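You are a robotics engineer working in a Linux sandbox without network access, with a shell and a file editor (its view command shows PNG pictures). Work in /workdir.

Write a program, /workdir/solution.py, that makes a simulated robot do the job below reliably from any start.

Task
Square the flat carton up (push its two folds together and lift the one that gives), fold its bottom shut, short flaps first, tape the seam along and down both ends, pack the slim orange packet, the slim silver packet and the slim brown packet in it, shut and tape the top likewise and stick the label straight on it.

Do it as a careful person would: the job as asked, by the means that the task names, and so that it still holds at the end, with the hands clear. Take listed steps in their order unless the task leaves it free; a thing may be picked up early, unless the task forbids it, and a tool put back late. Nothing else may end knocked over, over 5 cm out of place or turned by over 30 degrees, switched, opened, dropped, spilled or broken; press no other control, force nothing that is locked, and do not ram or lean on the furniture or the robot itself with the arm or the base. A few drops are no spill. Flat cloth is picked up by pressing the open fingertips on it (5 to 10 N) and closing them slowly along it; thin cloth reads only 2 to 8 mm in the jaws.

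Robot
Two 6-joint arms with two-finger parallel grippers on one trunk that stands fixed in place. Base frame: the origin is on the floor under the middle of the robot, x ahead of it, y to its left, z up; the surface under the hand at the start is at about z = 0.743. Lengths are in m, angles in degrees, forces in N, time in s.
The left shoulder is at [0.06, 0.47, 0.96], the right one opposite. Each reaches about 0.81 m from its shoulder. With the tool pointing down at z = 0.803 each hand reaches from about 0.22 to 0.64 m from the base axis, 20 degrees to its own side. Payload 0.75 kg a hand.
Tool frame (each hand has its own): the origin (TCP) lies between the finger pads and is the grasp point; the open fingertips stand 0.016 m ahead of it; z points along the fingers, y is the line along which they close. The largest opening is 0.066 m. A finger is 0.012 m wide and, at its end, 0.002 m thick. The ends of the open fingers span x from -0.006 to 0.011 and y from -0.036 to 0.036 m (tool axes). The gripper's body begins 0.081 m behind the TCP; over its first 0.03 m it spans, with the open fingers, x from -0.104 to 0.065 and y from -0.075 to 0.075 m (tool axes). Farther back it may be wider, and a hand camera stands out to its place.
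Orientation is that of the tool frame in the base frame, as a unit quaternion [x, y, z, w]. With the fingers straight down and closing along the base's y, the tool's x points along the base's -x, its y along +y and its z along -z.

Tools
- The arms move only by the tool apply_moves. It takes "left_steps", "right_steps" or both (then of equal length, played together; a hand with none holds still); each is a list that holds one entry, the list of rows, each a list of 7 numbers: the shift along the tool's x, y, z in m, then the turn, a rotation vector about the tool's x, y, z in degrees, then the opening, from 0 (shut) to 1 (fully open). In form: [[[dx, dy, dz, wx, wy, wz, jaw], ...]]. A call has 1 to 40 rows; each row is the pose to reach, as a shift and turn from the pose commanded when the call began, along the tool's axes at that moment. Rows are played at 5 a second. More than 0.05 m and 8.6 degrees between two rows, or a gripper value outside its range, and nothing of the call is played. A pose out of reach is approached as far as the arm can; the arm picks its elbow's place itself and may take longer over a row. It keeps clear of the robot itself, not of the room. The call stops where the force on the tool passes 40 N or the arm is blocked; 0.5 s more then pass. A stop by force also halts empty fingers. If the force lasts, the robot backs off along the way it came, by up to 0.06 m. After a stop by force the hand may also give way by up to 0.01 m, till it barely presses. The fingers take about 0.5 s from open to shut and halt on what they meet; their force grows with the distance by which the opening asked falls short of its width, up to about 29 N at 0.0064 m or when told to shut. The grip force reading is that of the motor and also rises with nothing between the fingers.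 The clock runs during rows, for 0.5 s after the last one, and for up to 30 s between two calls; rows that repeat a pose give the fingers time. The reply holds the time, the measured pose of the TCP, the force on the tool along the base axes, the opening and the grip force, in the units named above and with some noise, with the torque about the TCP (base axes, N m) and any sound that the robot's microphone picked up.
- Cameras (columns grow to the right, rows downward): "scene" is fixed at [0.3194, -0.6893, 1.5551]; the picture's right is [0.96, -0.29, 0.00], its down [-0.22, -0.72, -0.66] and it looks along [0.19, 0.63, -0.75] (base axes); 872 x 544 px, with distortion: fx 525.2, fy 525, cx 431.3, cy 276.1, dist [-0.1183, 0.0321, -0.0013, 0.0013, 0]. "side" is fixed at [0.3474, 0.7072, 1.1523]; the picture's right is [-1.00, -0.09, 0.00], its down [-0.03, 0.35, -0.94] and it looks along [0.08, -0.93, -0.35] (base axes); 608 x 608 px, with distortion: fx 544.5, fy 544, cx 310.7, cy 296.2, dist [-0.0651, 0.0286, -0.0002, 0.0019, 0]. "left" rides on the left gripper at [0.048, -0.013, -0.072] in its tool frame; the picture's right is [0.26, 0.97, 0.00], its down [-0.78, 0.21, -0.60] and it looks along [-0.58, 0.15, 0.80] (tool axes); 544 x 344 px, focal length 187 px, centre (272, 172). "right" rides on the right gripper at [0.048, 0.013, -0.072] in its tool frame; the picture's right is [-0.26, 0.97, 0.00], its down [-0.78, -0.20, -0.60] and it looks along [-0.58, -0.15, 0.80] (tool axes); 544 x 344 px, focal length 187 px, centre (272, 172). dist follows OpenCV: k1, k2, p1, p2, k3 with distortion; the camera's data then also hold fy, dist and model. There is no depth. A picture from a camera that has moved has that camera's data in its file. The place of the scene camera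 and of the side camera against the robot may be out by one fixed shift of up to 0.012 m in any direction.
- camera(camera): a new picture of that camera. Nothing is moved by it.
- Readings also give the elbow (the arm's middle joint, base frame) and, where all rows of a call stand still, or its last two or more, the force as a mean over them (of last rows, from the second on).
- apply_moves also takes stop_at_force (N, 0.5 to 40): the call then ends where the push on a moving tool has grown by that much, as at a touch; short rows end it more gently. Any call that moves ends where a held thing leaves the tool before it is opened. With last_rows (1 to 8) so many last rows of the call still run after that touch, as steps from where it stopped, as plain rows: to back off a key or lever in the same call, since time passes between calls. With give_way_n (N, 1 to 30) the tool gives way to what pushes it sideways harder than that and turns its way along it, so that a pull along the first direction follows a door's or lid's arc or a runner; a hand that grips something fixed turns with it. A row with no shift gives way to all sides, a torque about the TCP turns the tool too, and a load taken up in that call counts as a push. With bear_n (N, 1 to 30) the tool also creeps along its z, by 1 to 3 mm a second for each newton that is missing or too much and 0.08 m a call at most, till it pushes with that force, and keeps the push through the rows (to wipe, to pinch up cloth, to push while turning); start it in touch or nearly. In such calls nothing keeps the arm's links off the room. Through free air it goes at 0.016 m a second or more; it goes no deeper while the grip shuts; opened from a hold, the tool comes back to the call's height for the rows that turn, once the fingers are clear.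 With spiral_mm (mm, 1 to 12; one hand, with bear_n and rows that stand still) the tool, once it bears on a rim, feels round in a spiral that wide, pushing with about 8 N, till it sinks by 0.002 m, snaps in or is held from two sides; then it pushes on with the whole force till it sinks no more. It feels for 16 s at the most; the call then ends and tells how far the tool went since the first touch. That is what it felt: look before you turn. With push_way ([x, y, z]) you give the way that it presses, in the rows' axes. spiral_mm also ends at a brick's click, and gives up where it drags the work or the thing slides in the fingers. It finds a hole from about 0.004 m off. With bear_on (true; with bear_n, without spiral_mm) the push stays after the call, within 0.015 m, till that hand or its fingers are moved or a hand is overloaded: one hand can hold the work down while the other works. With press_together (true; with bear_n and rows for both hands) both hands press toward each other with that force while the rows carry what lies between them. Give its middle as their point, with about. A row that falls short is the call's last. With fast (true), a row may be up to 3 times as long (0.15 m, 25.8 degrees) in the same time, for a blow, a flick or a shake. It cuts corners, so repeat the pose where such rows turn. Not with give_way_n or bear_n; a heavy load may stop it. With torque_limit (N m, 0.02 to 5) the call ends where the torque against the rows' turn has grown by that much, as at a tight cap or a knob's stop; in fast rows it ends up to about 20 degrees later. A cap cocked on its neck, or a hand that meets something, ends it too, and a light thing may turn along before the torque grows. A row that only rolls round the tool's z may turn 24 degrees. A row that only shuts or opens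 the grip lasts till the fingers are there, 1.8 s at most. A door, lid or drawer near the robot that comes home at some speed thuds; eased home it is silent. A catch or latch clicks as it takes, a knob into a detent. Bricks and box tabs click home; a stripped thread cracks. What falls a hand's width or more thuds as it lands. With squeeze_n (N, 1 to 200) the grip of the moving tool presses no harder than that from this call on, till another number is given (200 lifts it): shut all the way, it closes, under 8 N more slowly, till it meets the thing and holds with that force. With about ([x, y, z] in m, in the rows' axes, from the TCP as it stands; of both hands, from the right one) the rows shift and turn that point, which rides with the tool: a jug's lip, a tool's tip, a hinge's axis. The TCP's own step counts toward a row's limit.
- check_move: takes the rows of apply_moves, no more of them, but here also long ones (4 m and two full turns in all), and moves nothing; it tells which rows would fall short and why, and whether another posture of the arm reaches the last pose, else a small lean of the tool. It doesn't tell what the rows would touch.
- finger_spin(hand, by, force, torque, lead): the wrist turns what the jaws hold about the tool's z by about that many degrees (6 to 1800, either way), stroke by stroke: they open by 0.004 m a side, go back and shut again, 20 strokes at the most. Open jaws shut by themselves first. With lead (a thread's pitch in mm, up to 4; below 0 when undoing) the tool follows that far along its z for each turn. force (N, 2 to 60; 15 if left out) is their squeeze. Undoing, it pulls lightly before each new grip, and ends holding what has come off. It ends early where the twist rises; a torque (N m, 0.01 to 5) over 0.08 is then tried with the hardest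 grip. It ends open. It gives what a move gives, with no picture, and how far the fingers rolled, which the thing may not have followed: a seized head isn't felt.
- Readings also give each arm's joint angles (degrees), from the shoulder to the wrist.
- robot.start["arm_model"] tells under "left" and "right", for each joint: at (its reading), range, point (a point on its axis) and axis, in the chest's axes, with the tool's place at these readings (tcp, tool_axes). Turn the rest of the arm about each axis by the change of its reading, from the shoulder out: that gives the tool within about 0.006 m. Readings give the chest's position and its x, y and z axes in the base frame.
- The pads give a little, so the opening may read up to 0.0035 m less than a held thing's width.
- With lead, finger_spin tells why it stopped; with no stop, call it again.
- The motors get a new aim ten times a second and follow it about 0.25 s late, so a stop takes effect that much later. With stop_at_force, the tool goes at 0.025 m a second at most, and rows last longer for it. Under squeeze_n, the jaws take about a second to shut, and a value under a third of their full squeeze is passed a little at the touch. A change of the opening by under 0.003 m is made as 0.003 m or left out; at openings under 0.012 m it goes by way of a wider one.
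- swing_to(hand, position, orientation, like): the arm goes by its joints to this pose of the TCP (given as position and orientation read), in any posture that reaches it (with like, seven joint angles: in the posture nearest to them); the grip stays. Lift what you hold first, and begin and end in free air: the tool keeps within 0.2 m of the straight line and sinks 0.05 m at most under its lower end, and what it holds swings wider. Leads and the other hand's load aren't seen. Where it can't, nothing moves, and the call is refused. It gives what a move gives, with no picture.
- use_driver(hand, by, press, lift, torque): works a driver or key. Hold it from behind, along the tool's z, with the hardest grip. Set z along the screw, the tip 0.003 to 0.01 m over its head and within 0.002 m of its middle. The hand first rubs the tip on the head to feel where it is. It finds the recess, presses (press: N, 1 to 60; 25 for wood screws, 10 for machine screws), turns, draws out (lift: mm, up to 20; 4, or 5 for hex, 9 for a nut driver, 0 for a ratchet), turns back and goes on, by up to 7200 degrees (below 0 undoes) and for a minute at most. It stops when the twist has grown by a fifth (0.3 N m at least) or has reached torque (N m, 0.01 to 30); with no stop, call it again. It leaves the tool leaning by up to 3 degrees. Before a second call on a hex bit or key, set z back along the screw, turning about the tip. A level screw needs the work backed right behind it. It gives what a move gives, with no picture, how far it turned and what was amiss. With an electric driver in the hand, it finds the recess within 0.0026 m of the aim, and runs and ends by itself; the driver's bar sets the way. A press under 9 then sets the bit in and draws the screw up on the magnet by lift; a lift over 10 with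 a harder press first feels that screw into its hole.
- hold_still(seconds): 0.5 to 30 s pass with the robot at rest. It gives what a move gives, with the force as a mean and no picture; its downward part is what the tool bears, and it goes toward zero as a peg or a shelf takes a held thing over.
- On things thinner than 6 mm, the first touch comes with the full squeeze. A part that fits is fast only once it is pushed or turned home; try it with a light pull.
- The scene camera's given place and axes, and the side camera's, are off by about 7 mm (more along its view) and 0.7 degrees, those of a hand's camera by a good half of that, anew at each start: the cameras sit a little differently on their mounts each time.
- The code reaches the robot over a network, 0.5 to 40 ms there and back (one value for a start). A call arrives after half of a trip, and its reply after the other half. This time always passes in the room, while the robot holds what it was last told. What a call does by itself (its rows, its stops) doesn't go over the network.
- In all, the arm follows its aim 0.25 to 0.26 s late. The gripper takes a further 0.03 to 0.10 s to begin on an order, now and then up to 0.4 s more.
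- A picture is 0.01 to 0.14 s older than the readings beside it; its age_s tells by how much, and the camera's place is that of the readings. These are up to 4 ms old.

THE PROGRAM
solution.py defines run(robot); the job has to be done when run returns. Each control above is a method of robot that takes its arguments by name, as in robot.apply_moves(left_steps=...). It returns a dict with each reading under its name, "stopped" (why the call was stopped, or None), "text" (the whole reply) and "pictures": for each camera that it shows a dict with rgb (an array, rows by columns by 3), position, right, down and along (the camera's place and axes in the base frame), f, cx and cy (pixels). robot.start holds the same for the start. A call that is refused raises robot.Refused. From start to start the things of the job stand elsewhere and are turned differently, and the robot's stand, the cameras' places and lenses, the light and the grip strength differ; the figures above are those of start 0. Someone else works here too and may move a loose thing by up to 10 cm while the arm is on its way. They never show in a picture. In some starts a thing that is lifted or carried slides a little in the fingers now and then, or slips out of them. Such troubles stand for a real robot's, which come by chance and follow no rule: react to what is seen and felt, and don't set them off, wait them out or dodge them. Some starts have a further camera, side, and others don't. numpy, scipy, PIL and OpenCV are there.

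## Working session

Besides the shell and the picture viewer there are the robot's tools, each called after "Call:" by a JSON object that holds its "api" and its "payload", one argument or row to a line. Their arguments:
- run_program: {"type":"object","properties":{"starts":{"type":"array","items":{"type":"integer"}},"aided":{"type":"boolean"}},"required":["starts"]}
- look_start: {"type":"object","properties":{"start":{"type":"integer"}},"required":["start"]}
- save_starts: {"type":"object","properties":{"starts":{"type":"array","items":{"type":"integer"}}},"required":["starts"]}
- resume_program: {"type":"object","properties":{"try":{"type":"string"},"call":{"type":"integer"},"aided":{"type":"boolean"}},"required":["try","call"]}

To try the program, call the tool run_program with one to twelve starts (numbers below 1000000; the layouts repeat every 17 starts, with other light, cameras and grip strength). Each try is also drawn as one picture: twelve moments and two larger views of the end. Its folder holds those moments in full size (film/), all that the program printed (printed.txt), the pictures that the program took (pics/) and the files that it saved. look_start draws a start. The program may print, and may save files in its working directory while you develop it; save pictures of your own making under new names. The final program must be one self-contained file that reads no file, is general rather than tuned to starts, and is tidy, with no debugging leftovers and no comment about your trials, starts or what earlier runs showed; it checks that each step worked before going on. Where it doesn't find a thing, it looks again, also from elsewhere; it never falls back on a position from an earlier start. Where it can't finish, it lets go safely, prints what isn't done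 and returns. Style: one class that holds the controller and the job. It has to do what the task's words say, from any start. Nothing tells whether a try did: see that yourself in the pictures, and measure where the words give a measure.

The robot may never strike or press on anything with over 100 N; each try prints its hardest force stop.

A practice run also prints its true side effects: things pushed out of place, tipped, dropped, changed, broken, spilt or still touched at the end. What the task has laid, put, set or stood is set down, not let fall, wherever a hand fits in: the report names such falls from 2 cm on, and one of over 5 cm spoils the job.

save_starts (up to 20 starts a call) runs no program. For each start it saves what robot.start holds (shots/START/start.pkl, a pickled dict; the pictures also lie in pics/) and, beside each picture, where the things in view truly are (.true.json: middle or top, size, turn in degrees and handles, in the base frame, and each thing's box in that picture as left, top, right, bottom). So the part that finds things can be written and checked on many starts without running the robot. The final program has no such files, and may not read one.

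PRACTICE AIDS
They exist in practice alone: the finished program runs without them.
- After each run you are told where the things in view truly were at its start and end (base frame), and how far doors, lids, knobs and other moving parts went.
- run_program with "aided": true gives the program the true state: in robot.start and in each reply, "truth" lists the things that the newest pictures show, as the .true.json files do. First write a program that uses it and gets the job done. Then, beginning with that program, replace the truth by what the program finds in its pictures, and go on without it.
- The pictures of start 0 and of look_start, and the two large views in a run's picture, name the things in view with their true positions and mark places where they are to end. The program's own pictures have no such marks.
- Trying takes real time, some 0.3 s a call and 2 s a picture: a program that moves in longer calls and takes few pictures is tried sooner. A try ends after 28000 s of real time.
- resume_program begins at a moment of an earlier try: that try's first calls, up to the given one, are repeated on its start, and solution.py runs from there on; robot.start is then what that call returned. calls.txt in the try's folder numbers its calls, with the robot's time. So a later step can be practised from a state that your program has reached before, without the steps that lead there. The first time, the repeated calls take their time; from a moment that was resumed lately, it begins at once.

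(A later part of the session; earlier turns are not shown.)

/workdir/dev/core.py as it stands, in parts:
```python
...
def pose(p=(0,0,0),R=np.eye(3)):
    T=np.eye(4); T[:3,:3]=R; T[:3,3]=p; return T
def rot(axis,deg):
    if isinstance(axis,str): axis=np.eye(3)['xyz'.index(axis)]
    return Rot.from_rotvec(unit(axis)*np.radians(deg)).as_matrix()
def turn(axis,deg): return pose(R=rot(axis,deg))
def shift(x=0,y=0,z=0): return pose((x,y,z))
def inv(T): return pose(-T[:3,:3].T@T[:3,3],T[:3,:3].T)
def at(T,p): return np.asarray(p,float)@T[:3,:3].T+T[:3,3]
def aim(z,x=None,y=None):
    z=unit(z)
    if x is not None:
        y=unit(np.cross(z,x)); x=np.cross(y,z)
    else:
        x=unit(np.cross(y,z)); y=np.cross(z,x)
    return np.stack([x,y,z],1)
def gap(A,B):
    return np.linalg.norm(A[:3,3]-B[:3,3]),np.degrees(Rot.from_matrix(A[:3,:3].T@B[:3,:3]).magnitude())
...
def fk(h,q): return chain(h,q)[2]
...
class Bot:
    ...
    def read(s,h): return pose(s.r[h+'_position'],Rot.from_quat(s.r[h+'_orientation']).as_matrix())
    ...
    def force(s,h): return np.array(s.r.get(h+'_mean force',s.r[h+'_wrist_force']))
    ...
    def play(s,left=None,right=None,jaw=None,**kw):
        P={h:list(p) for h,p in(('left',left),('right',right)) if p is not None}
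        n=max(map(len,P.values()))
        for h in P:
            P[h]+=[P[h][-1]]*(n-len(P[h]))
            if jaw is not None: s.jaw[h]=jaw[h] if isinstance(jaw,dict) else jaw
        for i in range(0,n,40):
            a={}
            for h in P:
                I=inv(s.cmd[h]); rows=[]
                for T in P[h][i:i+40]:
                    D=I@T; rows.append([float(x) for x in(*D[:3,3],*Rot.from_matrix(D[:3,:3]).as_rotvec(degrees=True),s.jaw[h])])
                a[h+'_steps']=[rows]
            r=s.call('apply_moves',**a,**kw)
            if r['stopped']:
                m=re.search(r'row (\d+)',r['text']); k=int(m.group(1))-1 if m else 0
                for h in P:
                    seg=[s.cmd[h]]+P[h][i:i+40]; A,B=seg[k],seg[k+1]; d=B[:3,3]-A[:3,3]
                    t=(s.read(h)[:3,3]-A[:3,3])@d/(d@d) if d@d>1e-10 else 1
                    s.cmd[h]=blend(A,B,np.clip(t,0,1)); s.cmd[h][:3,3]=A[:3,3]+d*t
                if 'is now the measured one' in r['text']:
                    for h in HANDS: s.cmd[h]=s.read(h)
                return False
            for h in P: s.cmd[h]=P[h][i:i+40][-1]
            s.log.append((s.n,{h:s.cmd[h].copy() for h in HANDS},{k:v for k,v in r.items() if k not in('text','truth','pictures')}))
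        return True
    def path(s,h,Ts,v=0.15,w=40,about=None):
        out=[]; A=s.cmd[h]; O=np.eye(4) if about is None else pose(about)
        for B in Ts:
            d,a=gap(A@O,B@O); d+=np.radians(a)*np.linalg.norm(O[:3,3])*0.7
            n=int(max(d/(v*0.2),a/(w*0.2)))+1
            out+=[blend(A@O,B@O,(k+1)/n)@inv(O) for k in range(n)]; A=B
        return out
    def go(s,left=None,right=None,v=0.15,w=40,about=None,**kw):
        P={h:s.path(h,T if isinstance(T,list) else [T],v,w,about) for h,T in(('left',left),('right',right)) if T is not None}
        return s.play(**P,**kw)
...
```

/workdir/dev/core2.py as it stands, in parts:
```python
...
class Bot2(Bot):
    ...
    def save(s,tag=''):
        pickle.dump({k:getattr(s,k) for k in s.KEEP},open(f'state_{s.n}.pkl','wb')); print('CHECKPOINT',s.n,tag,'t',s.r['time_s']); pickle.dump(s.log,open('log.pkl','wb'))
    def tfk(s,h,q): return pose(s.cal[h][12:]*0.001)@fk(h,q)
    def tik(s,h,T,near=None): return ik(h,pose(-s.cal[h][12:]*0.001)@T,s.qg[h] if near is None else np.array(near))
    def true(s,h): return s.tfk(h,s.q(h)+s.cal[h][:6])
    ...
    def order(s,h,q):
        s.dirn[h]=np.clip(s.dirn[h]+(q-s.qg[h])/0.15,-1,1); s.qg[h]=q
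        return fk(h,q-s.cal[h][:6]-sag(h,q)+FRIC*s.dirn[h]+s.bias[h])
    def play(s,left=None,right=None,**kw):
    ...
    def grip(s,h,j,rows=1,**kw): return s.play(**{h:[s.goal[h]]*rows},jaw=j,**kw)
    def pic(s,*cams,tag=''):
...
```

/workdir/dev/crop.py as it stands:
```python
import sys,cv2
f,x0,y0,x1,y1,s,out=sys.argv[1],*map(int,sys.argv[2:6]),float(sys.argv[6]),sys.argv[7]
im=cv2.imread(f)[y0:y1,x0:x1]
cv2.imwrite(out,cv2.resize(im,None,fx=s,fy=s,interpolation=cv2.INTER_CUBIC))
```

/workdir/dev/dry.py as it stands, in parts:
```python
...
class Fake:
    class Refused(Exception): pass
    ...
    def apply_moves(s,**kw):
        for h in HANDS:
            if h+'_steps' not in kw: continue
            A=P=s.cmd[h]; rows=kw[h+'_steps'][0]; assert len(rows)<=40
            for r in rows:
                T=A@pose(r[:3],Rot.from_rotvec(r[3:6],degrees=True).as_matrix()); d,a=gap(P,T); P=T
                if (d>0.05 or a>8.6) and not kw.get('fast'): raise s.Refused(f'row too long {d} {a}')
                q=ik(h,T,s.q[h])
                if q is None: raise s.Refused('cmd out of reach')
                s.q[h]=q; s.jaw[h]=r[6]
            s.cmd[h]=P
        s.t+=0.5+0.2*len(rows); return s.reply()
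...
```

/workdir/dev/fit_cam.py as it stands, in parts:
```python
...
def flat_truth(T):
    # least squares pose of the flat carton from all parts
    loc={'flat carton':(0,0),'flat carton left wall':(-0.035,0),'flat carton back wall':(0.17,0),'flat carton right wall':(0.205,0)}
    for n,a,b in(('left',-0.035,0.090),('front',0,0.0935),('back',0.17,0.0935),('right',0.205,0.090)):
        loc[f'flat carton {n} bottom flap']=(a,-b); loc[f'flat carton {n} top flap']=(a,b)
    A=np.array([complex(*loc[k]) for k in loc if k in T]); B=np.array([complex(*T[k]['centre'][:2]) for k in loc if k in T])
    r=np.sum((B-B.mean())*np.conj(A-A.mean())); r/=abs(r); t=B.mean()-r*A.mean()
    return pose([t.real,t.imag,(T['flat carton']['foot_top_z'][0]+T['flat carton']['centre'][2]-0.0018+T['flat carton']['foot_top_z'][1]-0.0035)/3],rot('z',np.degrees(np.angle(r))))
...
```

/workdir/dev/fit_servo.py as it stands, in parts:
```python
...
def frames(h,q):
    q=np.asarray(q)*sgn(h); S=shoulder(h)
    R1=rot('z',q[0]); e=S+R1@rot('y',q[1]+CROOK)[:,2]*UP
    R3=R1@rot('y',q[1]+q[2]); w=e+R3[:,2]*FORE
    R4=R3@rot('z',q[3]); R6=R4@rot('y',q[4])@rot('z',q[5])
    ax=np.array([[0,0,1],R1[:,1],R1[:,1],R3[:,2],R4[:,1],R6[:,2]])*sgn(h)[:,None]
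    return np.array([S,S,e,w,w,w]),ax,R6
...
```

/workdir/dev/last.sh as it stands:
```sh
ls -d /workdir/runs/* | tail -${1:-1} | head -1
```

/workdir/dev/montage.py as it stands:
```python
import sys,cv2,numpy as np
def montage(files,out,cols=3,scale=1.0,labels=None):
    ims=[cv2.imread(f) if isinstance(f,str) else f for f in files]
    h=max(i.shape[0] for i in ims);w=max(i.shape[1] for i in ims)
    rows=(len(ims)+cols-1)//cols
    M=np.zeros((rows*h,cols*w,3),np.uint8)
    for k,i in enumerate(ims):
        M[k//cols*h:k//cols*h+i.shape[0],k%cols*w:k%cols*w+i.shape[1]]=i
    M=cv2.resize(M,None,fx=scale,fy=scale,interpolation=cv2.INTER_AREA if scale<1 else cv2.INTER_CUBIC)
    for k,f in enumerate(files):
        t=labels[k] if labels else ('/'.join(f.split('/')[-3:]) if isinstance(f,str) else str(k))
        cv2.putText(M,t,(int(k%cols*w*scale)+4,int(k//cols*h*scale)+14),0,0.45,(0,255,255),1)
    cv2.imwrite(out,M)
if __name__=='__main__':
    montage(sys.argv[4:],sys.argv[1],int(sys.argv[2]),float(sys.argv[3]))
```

View /workdir/v/m.png

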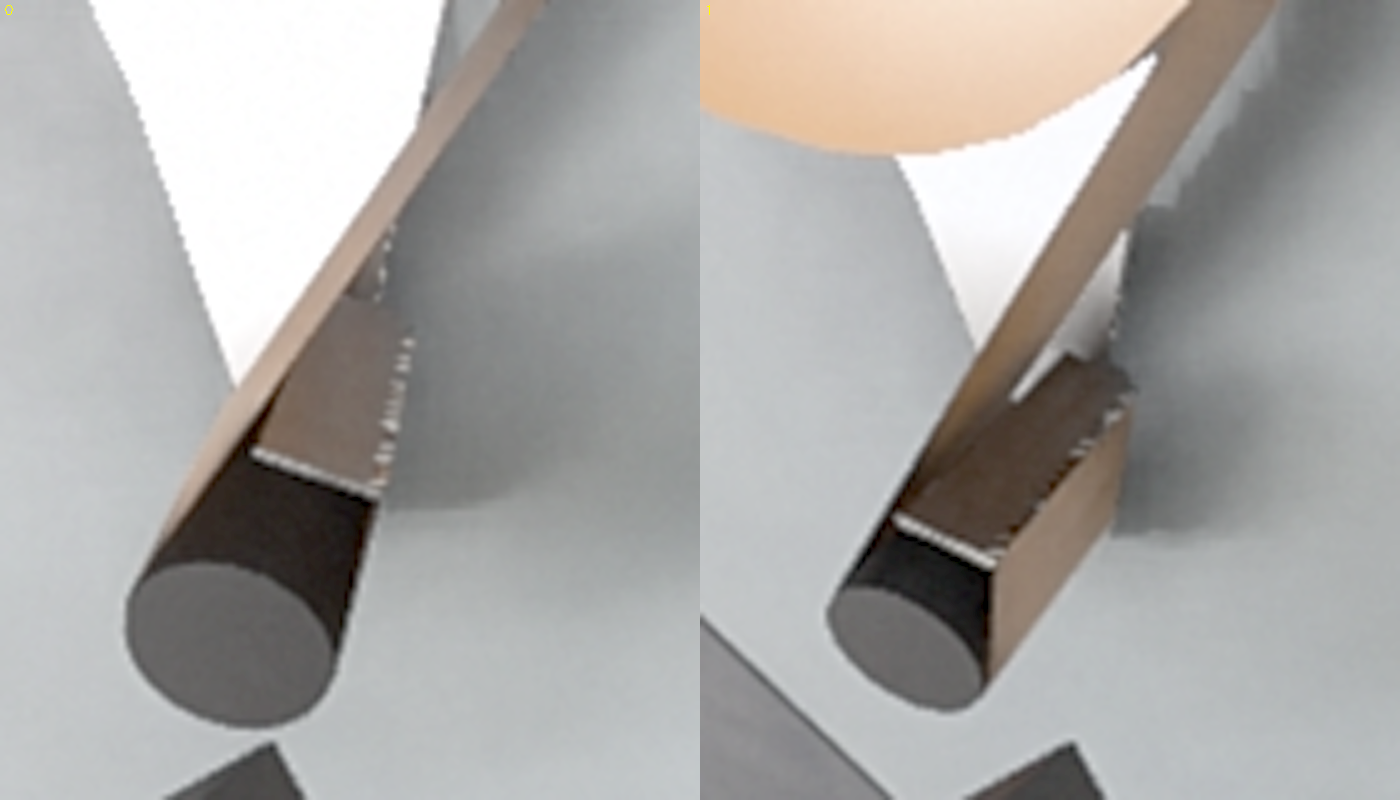

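```bash
cd /workdir && R=$(dev/last.sh); python3 dev/crop.py $R/p005_side_.png 130 120 608 420 1.7 v/a.png; python3 dev/crop.py $R/p006_right_.png 0 0 544 344 1.4 v/b.png; python3 dev/montage.py v/m.png 2 1 v/a.png v/b.png
```

```text
(no output)
```

View /workdir/v/m.png

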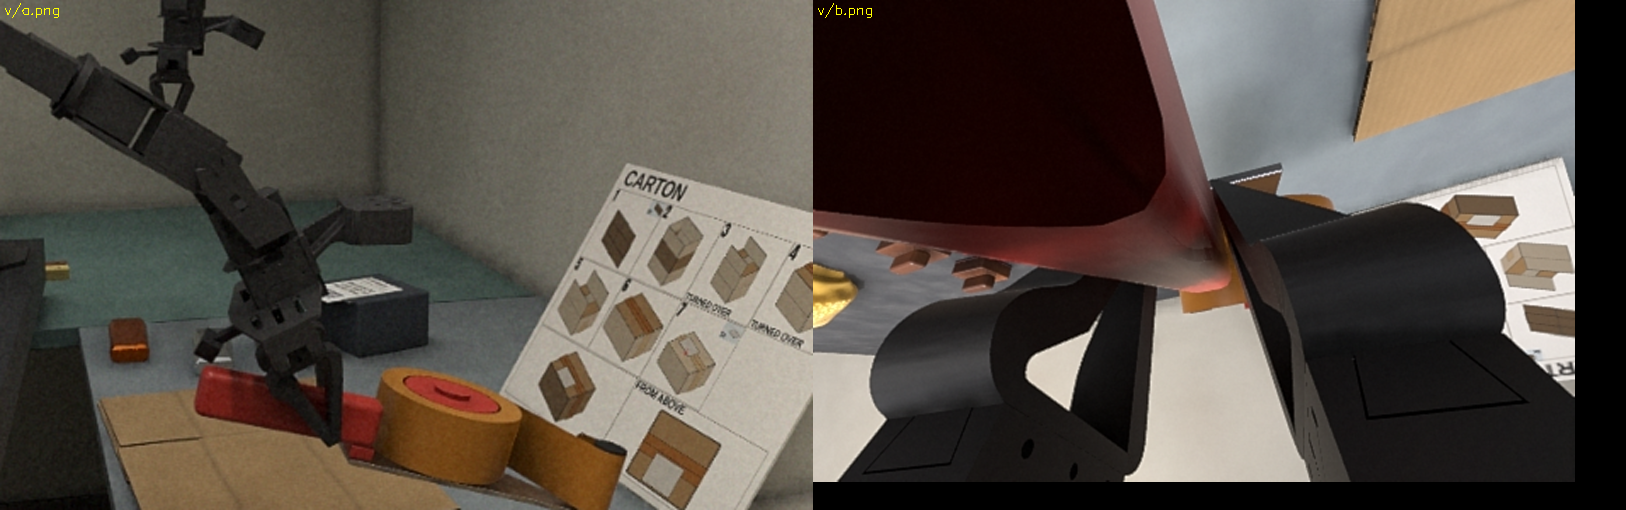

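```bash
cd /workdir && cat >> dev/core2.py <<'E'
    def jgo(s,left=None,right=None,near=None,w=35,v=0.2,**kw):
        """joint-space line played as rows"""
        P={}; Q={h:s.tik(h,T,near[h] if isinstance(near,dict) else near) for h,T in(('left',left),('right',right)) if T is not None}
        n=1
        for h,q in Q.items():
            if q is None: raise RuntimeError('no ik '+h)
            Ts=[fk(h,x) for x in np.linspace(s.qg[h],q,21)]; g=np.array([gap(A,B) for A,B in zip(Ts,Ts[1:])]).max(0)*20
            n=max(n,int(max(g[0]/(v*.2),g[1]/(w*.2),np.abs(q-s.qg[h]).max()/12))+1)
        for h,q in Q.items():
            P[h]=[s.order(h,x) for x in np.linspace(s.qg[h],q,n+1)[1:]]; s.goal[h]=s.tfk(h,q)
        return Bot.play(s,**P,**kw)
E
cat > dev/exp.py <<'E'
from core2 import *
from fit_cam import flat_truth
def run(robot):
    b=Bot2(robot,10); T=b.T
    F=flat_truth(T); F[2,3]=0.745; b.m['F']=F; c,u,v=F[:3,3],F[:3,0],F[:3,1]
    G=pose([0.498,-0.405,0.745],rot('z',2)); al=np.radians(37)
    hold=pose([-0.053,-0.018,0.026],aim([np.sin(al),0,-np.cos(al)],x=[-1,0,0]))
    b.jgo(right=shift(z=0.08)@G@hold); b.go(right=G@hold,jaw=0.7,v=0.1); b.rep('','right'); b.grip('right',0); b.rep('','right')
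    b.go(right=shift(z=0.2)@G@hold,v=0.1); b.rep('','right'); b.pic('side'); print(T.get('red tape gun'))
    hold=hold@turn('y',-2); b.m['hold']=hold
    def gun(a,z,pitch,f=-v):
        X=-Z*np.sin(np.radians(pitch))-f*np.cos(np.radians(pitch))
        return pose(c+u*0.15+v*a+Z*z,aim(np.cross(Z,f),x=X))@shift(-0.1415,0.0505,-0.029)@hold
    b.jgo(right=gun(0.1,0.10,70)); b.rep('','right')
    L=lambda z:pose(c-u*0.0+Z*z,aim(-Z+u*0.8,x=-v))@shift(-0.003,0,-0.016)
    b.jgo(left=L(0.05)); b.go(left=L(-0.005),jaw=0); b.pic('scene','side'); print(T.get('red tape gun'),at(b.true('right')@inv(hold),[0,0,0.029])); b.save()
    def rep(t=''): print(b.n,t,'roller',(at(inv(F)@b.true('right')@inv(hold),[0.1415,-0.0505,0.029])*1000).round(),'F',b.force('right').round(1),b.r['right_ft_torque'],'w',b.r['right_gripper_width'],T['flat carton']['centre'],b.q('right').round())
    for z in(0.05,0.04,0.03,0.022,0.016): b.go(right=gun(0.1,z,70),v=0.05); rep(z)
    for a in(0.08,0.04,0.0): b.go(right=gun(a,0.016,70),v=0.05); rep(a)
    b.pic('scene','left'); b.save()
    b.go(right=gun(-0.04,0.05,70),v=0.05); rep('up'); b.pic('scene')
    for p in(90,110): b.go(right=gun(-0.04,0.06,p),v=0.05); rep(p); b.pic('scene')
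    b.go(right=gun(-0.04,0.11,110),v=0.05); rep('up'); b.pic('scene','side','left'); b.save(); print([k for k in T if 'flap' not in k])
E
python3 dev/dry.py && grep " r p\|roller" /tmp/dry/out.txt
```

```text
Traceback (most recent call last):
  File "/workdir/dev/dry.py", line 43, in <module>
    g={}; exec(compile(src,'/workdir/dev/exp.py','exec'),g); f=Fake(start,m and f'/workdir/runs/{m.group(1)}/state_{m.group(2)}.pkl'); g['run'](f); print('dry ok',round(f.t),file=out)
                                                                                                                                       ~~~~~~~~^^^
  File "/workdir/dev/exp.py", line 8, in run
    b.jgo(right=shift(z=0.08)@G@hold); b.go(right=G@hold,jaw=0.7,v=0.1); b.rep('','right'); b.grip('right',0); b.rep('','right')
                                       ~~~~^^^^^^^^^^^^^^^^^^^^^^^^^^^^
  File "/workdir/dev/core.py", line 116, in go
    return s.play(**P,**kw)
           ~~~~~~^^^^^^^^^^
  File "/workdir/dev/core2.py", line 37, in play
    if q is None or np.abs(q-s.qg[h]).max()>40: raise RuntimeError(f'no ik {h} {T[:3,3]} {s.qg[h]} {q}')
                                                ^^^^^^^^^^^^^^^^^^^^^^^^^^^^^^^^^^^^^^^^^^^^^^^^^^^^^^^^
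RuntimeError: no ik right [ 0.4457 -0.4248  0.831 ] [  7.4638   7.3005 135.135  -78.1537   3.3566  82.5023] [   7.4638   10.9941  135.7729 -137.8974    4.903   142.3703]
```

```bash
cd /workdir && python3 - <<'E'
s=open('dev/core2.py').read()
s=s[:s.index("    def jgo")]+'''    def wline(s,h,q1,n):
        q0=s.qg[h]; p0,p1=fk(h,q0)[:3,3],fk(h,q1)[:3,3]; out=[]
        for t in np.linspace(0,1,n+1):
            q=q0+(q1-q0)*t
            for _ in range(4):
                P,ax,_R=frames(h,q); p=fk(h,q)[:3,3]; J=np.cross(ax[:3],p-P[:3]).T
                q[:3]+=np.degrees(np.linalg.solve(J.T@J+1e-4*np.eye(3),J.T@(p0+(p1-p0)*t-p)))
            out.append(q)
        return out
    def jgo(s,left=None,right=None,near=None,w=35,v=0.2,**kw):
        """straight TCP line, wrist joints interpolated"""
        P={}; Q={h:s.tik(h,T,near[h] if isinstance(near,dict) else near) for h,T in(('left',left),('right',right)) if T is not None}
        n=1
        for h,q in Q.items():
            if q is None: raise RuntimeError('no ik '+h)
            Ts=[fk(h,x) for x in s.wline(h,q,10)]; g=np.array([gap(A,B) for A,B in zip(Ts,Ts[1:])]).max(0)*10
            n=max(n,int(max(g[0]/(v*.2),g[1]/(w*.2),np.abs(q-s.qg[h]).max()/10))+1)
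        for h,q in Q.items():
            P[h]=[s.order(h,x) for x in s.wline(h,q,n)[1:]]; s.goal[h]=s.tfk(h,q)
        return Bot.play(s,**P,**kw)
'''
open('dev/core2.py','w').write(s)
s=open('dev/exp.py').read()
s=s.replace("b.jgo(right=shift(z=0.08)@G@hold); b.go(right=G@hold","b.jgo(right=shift(z=0.15)@G@hold); b.jgo(right=G@hold").replace("b.go(right=shift(z=0.2)","b.jgo(right=shift(z=0.2)")
open('dev/exp.py','w').write(s)
E
python3 dev/dry.py && grep " r p\|roller" /tmp/dry/out.txt
```

```text
dry ok 31
2  r p 0.451,-0.423,0.775 e 5,2,4 r -0.1,-1.1,0.2 F 0,0,0 w 46.2 q 6,23,136,17,-14,-3
3  r p 0.451,-0.423,0.775 e 5,2,4 r -0.1,-1.1,0.2 F 0,0,0 w 0.0 q 6,23,136,17,-14,-3
4  r p 0.450,-0.423,0.987 e 5,2,16 r 0.3,-2.4,0.0 F 0,0,0 w 0.0 q 6,-11,125,-3,29,15
6  r p 0.497,-0.133,1.051 e 0,3,12 r 1.0,-0.8,-0.0 F 0,0,0 w 0.0 q 21,21,79,60,63,78
11 0.05 roller [146. 103.  56.] F [0 0 0] [0, 0, 0] w 0.0 [0.413, 0.0, 0.746] [21. 24. 86. 64. 58. 69.]
12 0.04 roller [146. 103.  46.] F [0 0 0] [0, 0, 0] w 0.0 [0.413, 0.0, 0.746] [21. 24. 87. 65. 57. 67.]
13 0.03 roller [146. 103.  36.] F [0 0 0] [0, 0, 0] w 0.0 [0.413, 0.0, 0.746] [21. 25. 87. 66. 56. 65.]
14 0.022 roller [146. 103.  28.] F [0 0 0] [0, 0, 0] w 0.0 [0.413, 0.0, 0.746] [21. 26. 88. 67. 56. 64.]
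15 0.016 roller [146. 103.  22.] F [0 0 0] [0, 0, 0] w 0.0 [0.413, 0.0, 0.746] [21. 26. 89. 67. 55. 63.]
16 0.08 roller [145.  87.  35.] F [0 0 0] [0, 0, 0] w 0.0 [0.413, 0.0, 0.746] [21. 21. 94. 69. 54. 61.]
17 0.04 roller [146.  46.  33.] F [0 0 0] [0, 0, 0] w 0.0 [0.413, 0.0, 0.746] [ 23.  15. 104.  72.  51.  57.]
18 0.0 roller [146.   6.  30.] F [0 0 0] [0, 0, 0] w 0.0 [0.413, 0.0, 0.746] [ 24.   9. 114.  75.  49.  53.]
21 up roller [148. -37.  61.] F [0 0 0] [0, 0, 0] w 0.0 [0.413, 0.0, 0.746] [ 26.  -0. 119.  72.  48.  60.]
23 90 roller [149. -33.  68.] F [0 0 0] [0, 0, 0] w 0.0 [0.413, 0.0, 0.746] [21. 18. 91. 60. 70. 87.]
25 110 roller [147. -34.  70.] F [0 0 0] [0, 0, 0] w 0.0 [0.413, 0.0, 0.746] [ 18.  40.  58.  59.  90. 109.]
27 up roller [147. -34. 130.] F [0 0 0] [0, 0, 0] w 0.0 [0.413, 0.0, 0.746] [ 18.  38.  51.  59.  95. 116.]
```

```bash
cd /workdir && sed -i 's/(0.05,0.04,0.03,0.022,0.016)/(0.05,0.04,0.033,0.026)/; s/gun(a,0.016,70)/gun(a,0.026,70)/' dev/exp.py
```

```text
(no output)
```

Call:
{"api": "run_program", "payload": {
  "starts": [10],
  "aided": true
}}

```text
start 10: the program ran to its end; ended at 31 s after 29 calls; force stops 0; side effects: parcel left is still touched; picture: runs/013_start10/film.png
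truly, at the start (base frame, m): flat carton middle [0.413, 0.0, 0.746], turned -82.0 degrees; slim orange packet middle [0.299, 0.311, 0.756], turned 91.0 degrees; flat carton inside top [0.369, -0.006, 0.833], turned -82.0 degrees; slim silver packet middle [0.405, 0.243, 0.756], turned -92.0 degrees; slim brown packet middle [0.491, 0.248, 0.756], turned -85.0 degrees; label middle [0.588, 0.278, 0.82], turned -69.0 degrees; flat carton left bottom flap middle [0.319, 0.022, 0.753], turned to 0.0 degrees (shut 90.0, open 0.0); flat carton front bottom flap middle [0.32, -0.013, 0.746], turned to 0.0 degrees (shut 90.0, open 0.0); flat carton left wall middle [0.408, 0.035, 0.753], turned to 2.0 degrees (shut 90.0, open 0.0); flat carton back bottom flap middle [0.344, -0.181, 0.756], turned to 0.0 degrees (shut 90.0, open 0.0); flat carton back wall middle [0.437, -0.168, 0.756], turned to 178.0 degrees (shut 90.0, open 0.0); flat carton left top flap middle [0.497, 0.047, 0.753], turned to 0.0 degrees (shut 90.0, open 0.0); flat carton front top flap middle [0.506, 0.013, 0.746], turned to 0.0 degrees (shut 90.0, open 0.0); flat carton right bottom flap middle [0.352, -0.215, 0.749], turned to -0.0 degrees (shut 90.0, open 0.0); flat carton right wall middle [0.441, -0.203, 0.749], turned to 2.0 degrees (shut 90.0, open 0.0); flat carton back top flap middle [0.529, -0.155, 0.756], turned to 0.0 degrees (shut 90.0, open 0.0)
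truly, at the end (base frame, m): flat carton middle [0.414, -0.002, 0.746], turned -82.0 degrees; slim orange packet middle [0.299, 0.311, 0.756], turned 91.0 degrees; flat carton inside top [0.37, -0.009, 0.833], turned -82.0 degrees; slim silver packet middle [0.405, 0.243, 0.756], turned -92.0 degrees; slim brown packet middle [0.491, 0.248, 0.756], turned -85.0 degrees; label middle [0.588, 0.278, 0.82], turned -69.0 degrees; flat carton left wall middle [0.41, 0.032, 0.753], turned to 2.0 degrees (shut 90.0, open 0.0); flat carton left top flap middle [0.499, 0.045, 0.753], turned to 0.0 degrees (shut 90.0, open 0.0); flat carton front top flap middle [0.507, 0.01, 0.746], turned to 0.0 degrees (shut 90.0, open 0.0); flat carton left bottom flap middle [0.321, 0.02, 0.753], turned to 0.0 degrees (shut 90.0, open 0.0); flat carton front bottom flap middle [0.322, -0.015, 0.746], turned to 0.0 degrees (shut 90.0, open 0.0); flat carton back wall middle [0.438, -0.171, 0.756], turned to 178.0 degrees (shut 90.0, open 0.0); flat carton back top flap middle [0.531, -0.158, 0.756], turned to 0.0 degrees (shut 90.0, open 0.0); flat carton back bottom flap middle [0.345, -0.184, 0.756], turned to 0.0 degrees (shut 90.0, open 0.0); flat carton right wall middle [0.443, -0.206, 0.749], turned to 2.0 degrees (shut 90.0, open 0.0); flat carton right bottom flap middle [0.354, -0.218, 0.749], turned to -0.0 degrees (shut 90.0, open 0.0)
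truly, parts that move: flat carton left bottom flap turns from 90 (shut) to 0 (open) degrees: 0 at the start, 0 to 0 on the way, 0 at the end; flat carton front bottom flap turns from 90 (shut) to 0 (open) degrees: 0 at the start, 0 to 0 on the way, 0 at the end; flat carton left wall turns from 90 (shut) to 0 (open) degrees: 2 at the start, 2 to 2 on the way, 2 at the end; flat carton back bottom flap turns from 90 (shut) to 0 (open) degrees: 0 at the start, 0 to 0 on the way, 0 at the end; flat carton back wall turns from 90 (shut) to 0 (open) degrees: 178 at the start, 178 to 178 on the way, 178 at the end; flat carton left top flap turns from 90 (shut) to 0 (open) degrees: 0 at the start, 0 to 0 on the way, 0 at the end; flat carton front top flap turns from 90 (shut) to 0 (open) degrees: 0 at the start, 0 to 0 on the way, 0 at the end; flat carton right bottom flap turns from 90 (shut) to 0 (open) degrees: -0 at the start, -0 to -0 on the way, -0 at the end
```

```bash
cd /workdir && R=$(dev/last.sh); cat $R/out.txt; rm v/m.png; python3 dev/montage.py v/m.png 3 0.65 $R/p*scene*.png
```

```text
   >> 2 right hand out of reach, approached as far as the arm can: row 5 (row 5: the arm can't take that pose from this posture; short by 0.013 m and 0.0 degrees)
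2  r p 0.449,-0.422,0.844 e 3,3,73 r 2.8,-0.1,0.2 F 0,-0,1 w 45.9 q 5,9,135,20,1,-6
3  r p 0.449,-0.422,0.844 e 3,3,73 r 2.7,-0.1,0.3 F 1,-0,1 w 0.0 q 5,9,135,20,1,-7
4  r p 0.448,-0.440,1.041 e 2,-15,70 r 3.5,0.5,-1.2 F -0,-0,-1 w 0.0 q 2,-14,116,7,44,6
{'name': 'red tape gun', 'centre': [0.498, -0.405, 0.774], 'size': [0.307, 0.125, 0.058], 'yaw': 2.0, 'tilt': 0, 'foot_top_z': [0.745, 0.803], 'handles': [[0.406, -0.426, 0.774]]}
6  r p 0.500,-0.152,1.130 e 3,-15,92 r 4.2,0.5,-0.9 F -5,-1,-2 w 0.0 q 18,19,69,59,72,87
{'name': 'red tape gun', 'centre': [0.498, -0.405, 0.774], 'size': [0.307, 0.125, 0.058], 'yaw': 2.0, 'tilt': 0, 'foot_top_z': [0.745, 0.803], 'handles': [[0.406, -0.426, 0.774]]} [ 0.535  -0.1468  1.087 ]
CHECKPOINT 10  t 15.9
11 0.05 roller [147. 103. 141.] F [ 0.5 -0.4  0.7] [-0.02, 0.06, 0.0] w 0.0 [0.414, -0.002, 0.746] [18. 20. 77. 62. 66. 79.]
12 0.04 roller [147. 103. 133.] F [ 0.  -0.7  0.9] [-0.03, 0.05, -0.01] w 0.0 [0.414, -0.002, 0.746] [18. 20. 79. 63. 65. 77.]
13 0.033 roller [147. 104. 126.] F [0.9 0.5 1.3] [-0.02, 0.06, 0.03] w 0.0 [0.414, -0.002, 0.746] [18. 20. 80. 63. 65. 76.]
14 0.026 roller [145. 102. 119.] F [0.9 0.2 2. ] [0.01, 0.02, 0.0] w 0.0 [0.414, -0.002, 0.746] [18. 20. 81. 64. 64. 75.]
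15 0.08 roller [146.  85. 119.] F [4.  1.5 0.2] [0.0, 0.04, 0.06] w 0.0 [0.414, -0.002, 0.746] [19. 17. 86. 65. 62. 74.]
16 0.04 roller [146.  46. 120.] F [4.3 1.3 0.7] [0.0, 0.0, 0.01] w 0.0 [0.414, -0.002, 0.746] [20.  9. 96. 66. 60. 71.]
17 0.0 roller [148.   4. 118.] F [2.4 0.5 0. ] [-0.02, 0.04, 0.02] w 0.0 [0.414, -0.002, 0.746] [ 21.   2. 106.  68.  58.  70.]
CHECKPOINT 19  t 23.8
20 up roller [149. -35. 142.] F [2.8 1.3 0.4] [-0.01, -0.04, -0.03] w 0.0 [0.414, -0.002, 0.746] [ 23.  -6. 111.  66.  58.  73.]
22 90 roller [146. -39. 150.] F [-4.  -1.2 -0.5] [0.03, -0.01, -0.01] w 0.0 [0.414, -0.002, 0.746] [19. 13. 83. 60. 79. 96.]
24 110 roller [144. -39. 152.] F [-6.7 -2.2 -1.8] [-0.02, -0.11, 0.03] w 0.0 [0.414, -0.002, 0.746] [ 16.  39.  48.  63.  98. 118.]
26 up roller [144. -37. 215.] F [-6.9 -1.3 -2.1] [0.0, -0.05, -0.02] w 0.0 [0.414, -0.002, 0.746] [ 16.  41.  31.  65. 105. 130.]
CHECKPOINT 29  t 31.1
['flat carton', 'slim orange packet', 'flat carton inside', 'slim silver packet', 'slim brown packet', 'label', 'flat carton left wall', 'flat carton back wall', 'flat carton right wall', 'red tape gun', 'block holder', 'label feeder']
```

View /workdir/v/m.png

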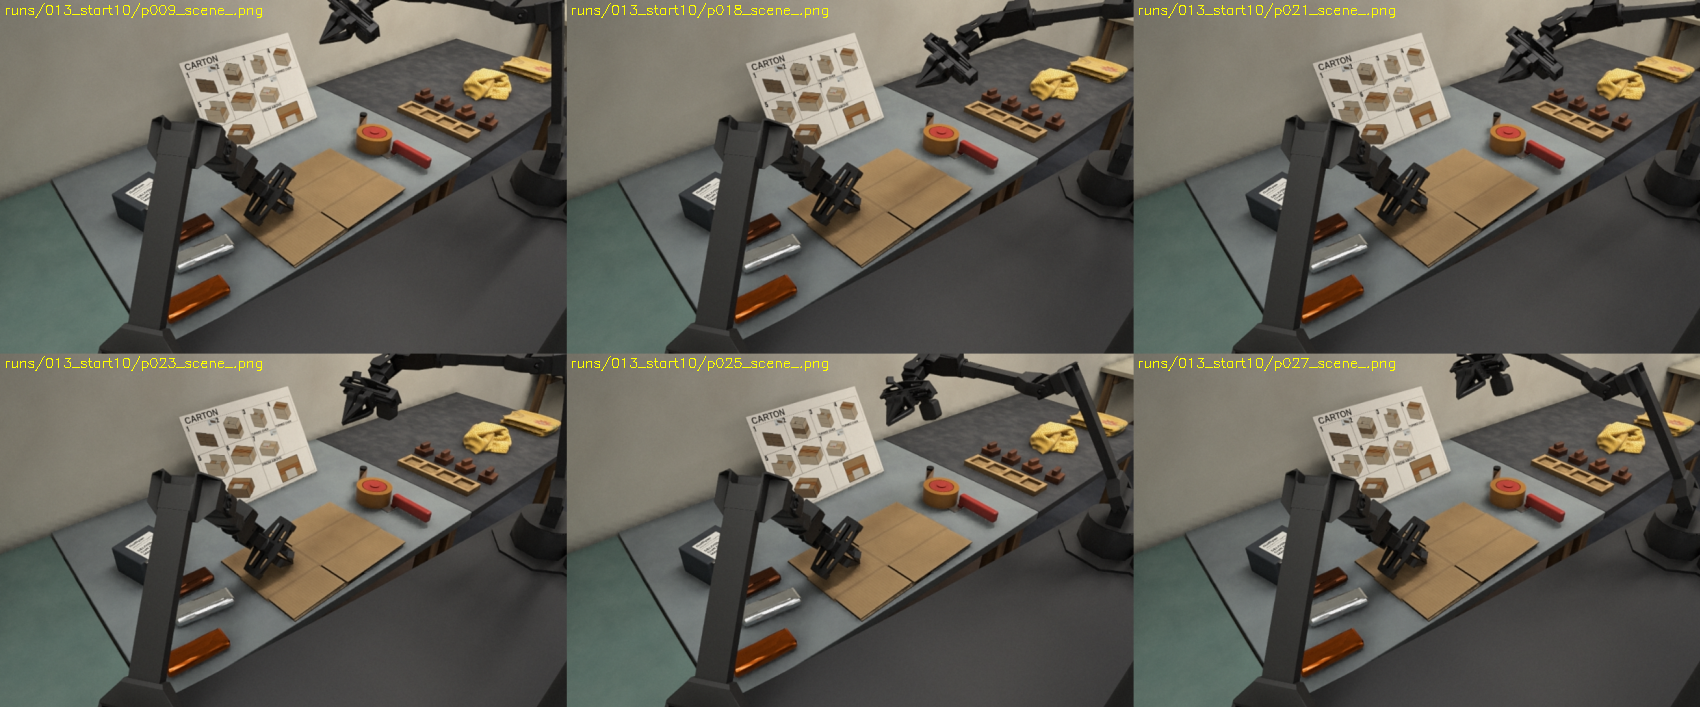

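```bash
cd /workdir
python3 - <<'E'
s=open('dev/core.py').read()
s=s.replace("            if r['stopped']:\n","            if 'out of reach' in r['text']: raise RuntimeError('short')\n            if r['stopped']:\n")
open('dev/core.py','w').write(s)
s=open('dev/dry.py').read()
s=s.replace("                s.q[h]=q; s.jaw","                if q[4]*s.q[h][4]<0: raise s.Refused('crosses q5=0')\n                s.q[h]=q; s.jaw")
open('dev/dry.py','w').write(s)
s=open('dev/exp.py').read()
s=s.replace("np.radians(37)","np.radians(8)").replace("[-0.053,-0.018,0.026]","[-0.058,-0.018,0.023]")
s=s.replace("b.pic('side'); print(T.get('red tape gun'))\n    hold=hold@turn('y',-2);","""b.hold(1); b.pic('side'); g=T['red tape gun']; print(g)
    hold=inv(pose(g['centre'],rot('z',g['yaw'])@rot('y',g['tilt']))@shift(z=-0.029))@b.true('right') if not hasattr(robot,'dry') else hold@turn('y',-32); print(hold);""")
open('dev/exp.py','w').write(s)
E
python3 dev/dry.py
```

```text
Traceback (most recent call last):
  File "/workdir/dev/dry.py", line 44, in <module>
    g={}; exec(compile(src,'/workdir/dev/exp.py','exec'),g); f=Fake(start,m and f'/workdir/runs/{m.group(1)}/state_{m.group(2)}.pkl'); g['run'](f); print('dry ok',round(f.t),file=out)
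                                                                                                                                       ~~~~~~~~^^^
  File "/workdir/dev/exp.py", line 9, in run
    b.jgo(right=shift(z=0.2)@G@hold,v=0.1); b.rep('','right'); b.hold(1); b.pic('side'); g=T['red tape gun']; print(g)
                                                                                           ~^^^^^^^^^^^^^^^^
KeyError: 'red tape gun'
```

Call:
{"api": "run_program", "payload": {
  "starts": [10],
  "aided": true
}}

```text
start 10: the program ran to its end; ended at 33 s after 30 calls; force stops 0; side effects: parcel left is still touched; parcel gun is still touched; picture: runs/014_start10/film.png
truly, at the start (base frame, m): flat carton middle [0.413, 0.0, 0.746], turned -82.0 degrees; slim orange packet middle [0.299, 0.311, 0.756], turned 91.0 degrees; flat carton inside top [0.369, -0.006, 0.833], turned -82.0 degrees; slim silver packet middle [0.405, 0.243, 0.756], turned -92.0 degrees; slim brown packet middle [0.491, 0.248, 0.756], turned -85.0 degrees; label middle [0.588, 0.278, 0.82], turned -69.0 degrees; flat carton left bottom flap middle [0.319, 0.022, 0.753], turned to 0.0 degrees (shut 90.0, open 0.0); flat carton front bottom flap middle [0.32, -0.013, 0.746], turned to 0.0 degrees (shut 90.0, open 0.0); flat carton left wall middle [0.408, 0.035, 0.753], turned to 2.0 degrees (shut 90.0, open 0.0); flat carton back bottom flap middle [0.344, -0.181, 0.756], turned to 0.0 degrees (shut 90.0, open 0.0); flat carton back wall middle [0.437, -0.168, 0.756], turned to 178.0 degrees (shut 90.0, open 0.0); flat carton left top flap middle [0.497, 0.047, 0.753], turned to 0.0 degrees (shut 90.0, open 0.0); flat carton front top flap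 middle [0.506, 0.013, 0.746], turned to 0.0 degrees (shut 90.0, open 0.0); flat carton right bottom flap middle [0.352, -0.215, 0.749], turned to -0.0 degrees (shut 90.0, open 0.0); flat carton right wall middle [0.441, -0.203, 0.749], turned to 2.0 degrees (shut 90.0, open 0.0); flat carton back top flap middle [0.529, -0.155, 0.756], turned to 0.0 degrees (shut 90.0, open 0.0)
truly, at the end (base frame, m): flat carton middle [0.415, -0.003, 0.746], turned -82.0 degrees; slim orange packet middle [0.299, 0.311, 0.756], turned 91.0 degrees; flat carton inside top [0.371, -0.009, 0.833], turned -82.0 degrees; slim silver packet middle [0.405, 0.243, 0.756], turned -92.0 degrees; slim brown packet middle [0.491, 0.248, 0.756], turned -85.0 degrees; label middle [0.588, 0.278, 0.82], turned -69.0 degrees; flat carton left wall middle [0.41, 0.032, 0.753], turned to 2.0 degrees (shut 90.0, open 0.0); red tape gun middle [0.485, -0.137, 0.969], turned -173.0 degrees; flat carton left top flap middle [0.499, 0.045, 0.753], turned to 0.0 degrees (shut 90.0, open 0.0); flat carton front top flap middle [0.508, 0.01, 0.746], turned to 0.0 degrees (shut 90.0, open 0.0); flat carton left bottom flap middle [0.321, 0.02, 0.753], turned to 0.0 degrees (shut 90.0, open 0.0); flat carton front bottom flap middle [0.322, -0.015, 0.746], turned to 0.0 degrees (shut 90.0, open 0.0); flat carton back wall middle [0.438, -0.171, 0.756], turned to 178.0 degrees (shut 90.0, open 0.0); flat carton back top flap middle [0.531, -0.158, 0.756], turned to 0.4 degrees (shut 90.0, open 0.0); flat carton back bottom flap middle [0.345, -0.184, 0.756], turned to 0.0 degrees (shut 90.0, open 0.0); flat carton right wall middle [0.443, -0.206, 0.749], turned to 2.0 degrees (shut 90.0, open 0.0)
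truly, parts that move: flat carton left bottom flap turns from 90 (shut) to 0 (open) degrees: 0 at the start, 0 to 0 on the way, 0 at the end; flat carton front bottom flap turns from 90 (shut) to 0 (open) degrees: 0 at the start, 0 to 0 on the way, 0 at the end; flat carton left wall turns from 90 (shut) to 0 (open) degrees: 2 at the start, 2 to 2 on the way, 2 at the end; flat carton back bottom flap turns from 90 (shut) to 0 (open) degrees: 0 at the start, 0 to 0 on the way, 0 at the end; flat carton back wall turns from 90 (shut) to 0 (open) degrees: 178 at the start, 178 to 178 on the way, 178 at the end; flat carton left top flap turns from 90 (shut) to 0 (open) degrees: 0 at the start, 0 to 0 on the way, 0 at the end; flat carton front top flap turns from 90 (shut) to 0 (open) degrees: 0 at the start, 0 to 0 on the way, 0 at the end; flat carton right bottom flap turns from 90 (shut) to 0 (open) degrees: -0 at the start, -0 to -0 on the way, -0 at the end
```

```bash
cd /workdir && R=$(dev/last.sh); cat $R/out.txt; cat > dev/mc.py <<'E'
"""mc.py cols scale x0 y0 x1 y1 files -> v/m.png"""
import sys,cv2; sys.path.insert(0,'/workdir/dev')
from montage import montage
a=sys.argv; x0,y0,x1,y1=map(int,a[3:7])
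montage([(255*(cv2.imread(f)[y0:y1,x0:x1]/255.)**0.75).astype('uint8') for f in a[7:]],'/workdir/v/m.png',int(a[1]),float(a[2]),[f.split('/')[-1] for f in a[7:]])
E
rm v/m.png; python3 dev/mc.py 3 1.5 330 40 680 400 $R/p*scene*.png
```

```text
2  r p 0.445,-0.423,0.773 e 5,2,5 r 1.2,-0.7,-0.4 F 0,0,1 w 45.9 q 4,25,116,6,32,7
3  r p 0.446,-0.423,0.772 e 5,2,4 r 1.0,-0.9,-0.4 F 1,-0,3 w 21.8 q 5,25,117,5,32,8
4  r p 0.440,-0.423,0.966 e -1,2,-2 r 1.2,0.4,0.1 F -0,0,-6 w 21.8 q 5,4,104,6,68,8
{'name': 'red tape gun', 'centre': [0.49, -0.403, 0.936], 'size': [0.307, 0.125, 0.058], 'yaw': 2.0, 'tilt': 33, 'foot_top_z': [0.828, 1.045], 'handles': [[0.412, -0.423, 0.986]]}
[[-0.766   0.      0.6428 -0.058 ]
 [ 0.      1.      0.     -0.018 ]
 [-0.6428  0.     -0.766   0.023 ]
 [ 0.      0.      0.      1.    ]]
7  r p 0.493,-0.136,1.047 e -2,-2,3 r 0.5,0.1,0.0 F -4,-2,-5 w 21.8 q 21,20,80,58,63,79
{'name': 'red tape gun', 'centre': [0.528, -0.131, 0.997], 'size': [0.307, 0.125, 0.058], 'yaw': 10.0, 'tilt': 91, 'foot_top_z': [0.831, 1.162], 'handles': [[0.483, -0.139, 1.08]]} [ 0.53   -0.1363  0.9985]
CHECKPOINT 11  t 17.5
12 0.05 roller [149. 100.  54.] F [ 0.  -0.6 -3. ] [-0.05, 0.25, 0.0] w 0.0218 [0.415, -0.002, 0.746] [21. 23. 85. 62. 58. 71.]
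13 0.04 roller [149. 101.  44.] F [ 0.8  0.5 -2.6] [-0.04, 0.26, 0.04] w 0.0218 [0.415, -0.002, 0.746] [21. 24. 86. 63. 57. 69.]
14 0.033 roller [148. 100.  39.] F [ 1.2  0.5 -2.8] [-0.04, 0.25, 0.05] w 0.0218 [0.415, -0.002, 0.746] [21. 24. 87. 64. 57. 68.]
15 0.026 roller [149. 100.  31.] F [ 1.9  0.6 -1.9] [-0.06, 0.25, 0.02] w 0.0218 [0.415, -0.002, 0.746] [21. 25. 87. 65. 56. 67.]
16 0.08 roller [149.  80.  28.] F [ 4.8  1.4 -5.4] [-0.03, 0.25, 0.04] w 0.0218 [0.415, -0.002, 0.746] [21. 22. 93. 66. 55. 65.]
17 0.04 roller [148.  40.  28.] F [ 5.1  1.3 -3.4] [-0.03, 0.23, 0.02] w 0.0218 [0.415, -0.002, 0.746] [ 23.  15. 103.  69.  52.  61.]
18 0.0 roller [148.   0.  28.] F [ 3.9  1.9 -5. ] [0.01, 0.24, 0.01] w 0.0218 [0.415, -0.002, 0.746] [ 25.   9. 112.  72.  49.  59.]
CHECKPOINT 20  t 25.2
21 up roller [150. -38.  53.] F [ 4.1  1.  -3.9] [0.0, 0.19, 0.02] w 0.0218 [0.415, -0.002, 0.746] [ 27.  -0. 119.  70.  48.  62.]
23 90 roller [150. -41.  63.] F [-3.4 -0.9 -4.8] [0.05, 0.05, 0.03] w 0.0218 [0.415, -0.003, 0.746] [22. 17. 91. 58. 70. 89.]
25 110 roller [150. -38.  64.] F [-6.3 -1.5 -5.4] [-0.02, -0.09, 0.04] w 0.0218 [0.415, -0.003, 0.746] [ 19.  41.  57.  58.  91. 110.]
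27 up roller [149. -41. 109.] F [-0.1 -0.4 -6.7] [-0.02, -0.11, -0.02] w 0.0218 [0.415, -0.003, 0.746] [ 19.  40.  49.  58.  96. 117.]
CHECKPOINT 30  t 32.8
['flat carton', 'slim orange packet', 'flat carton inside', 'slim silver packet', 'slim brown packet', 'label', 'flat carton left wall', 'flat carton back wall', 'flat carton right wall', 'red tape gun', 'block holder', 'label feeder', 'printing block']
```

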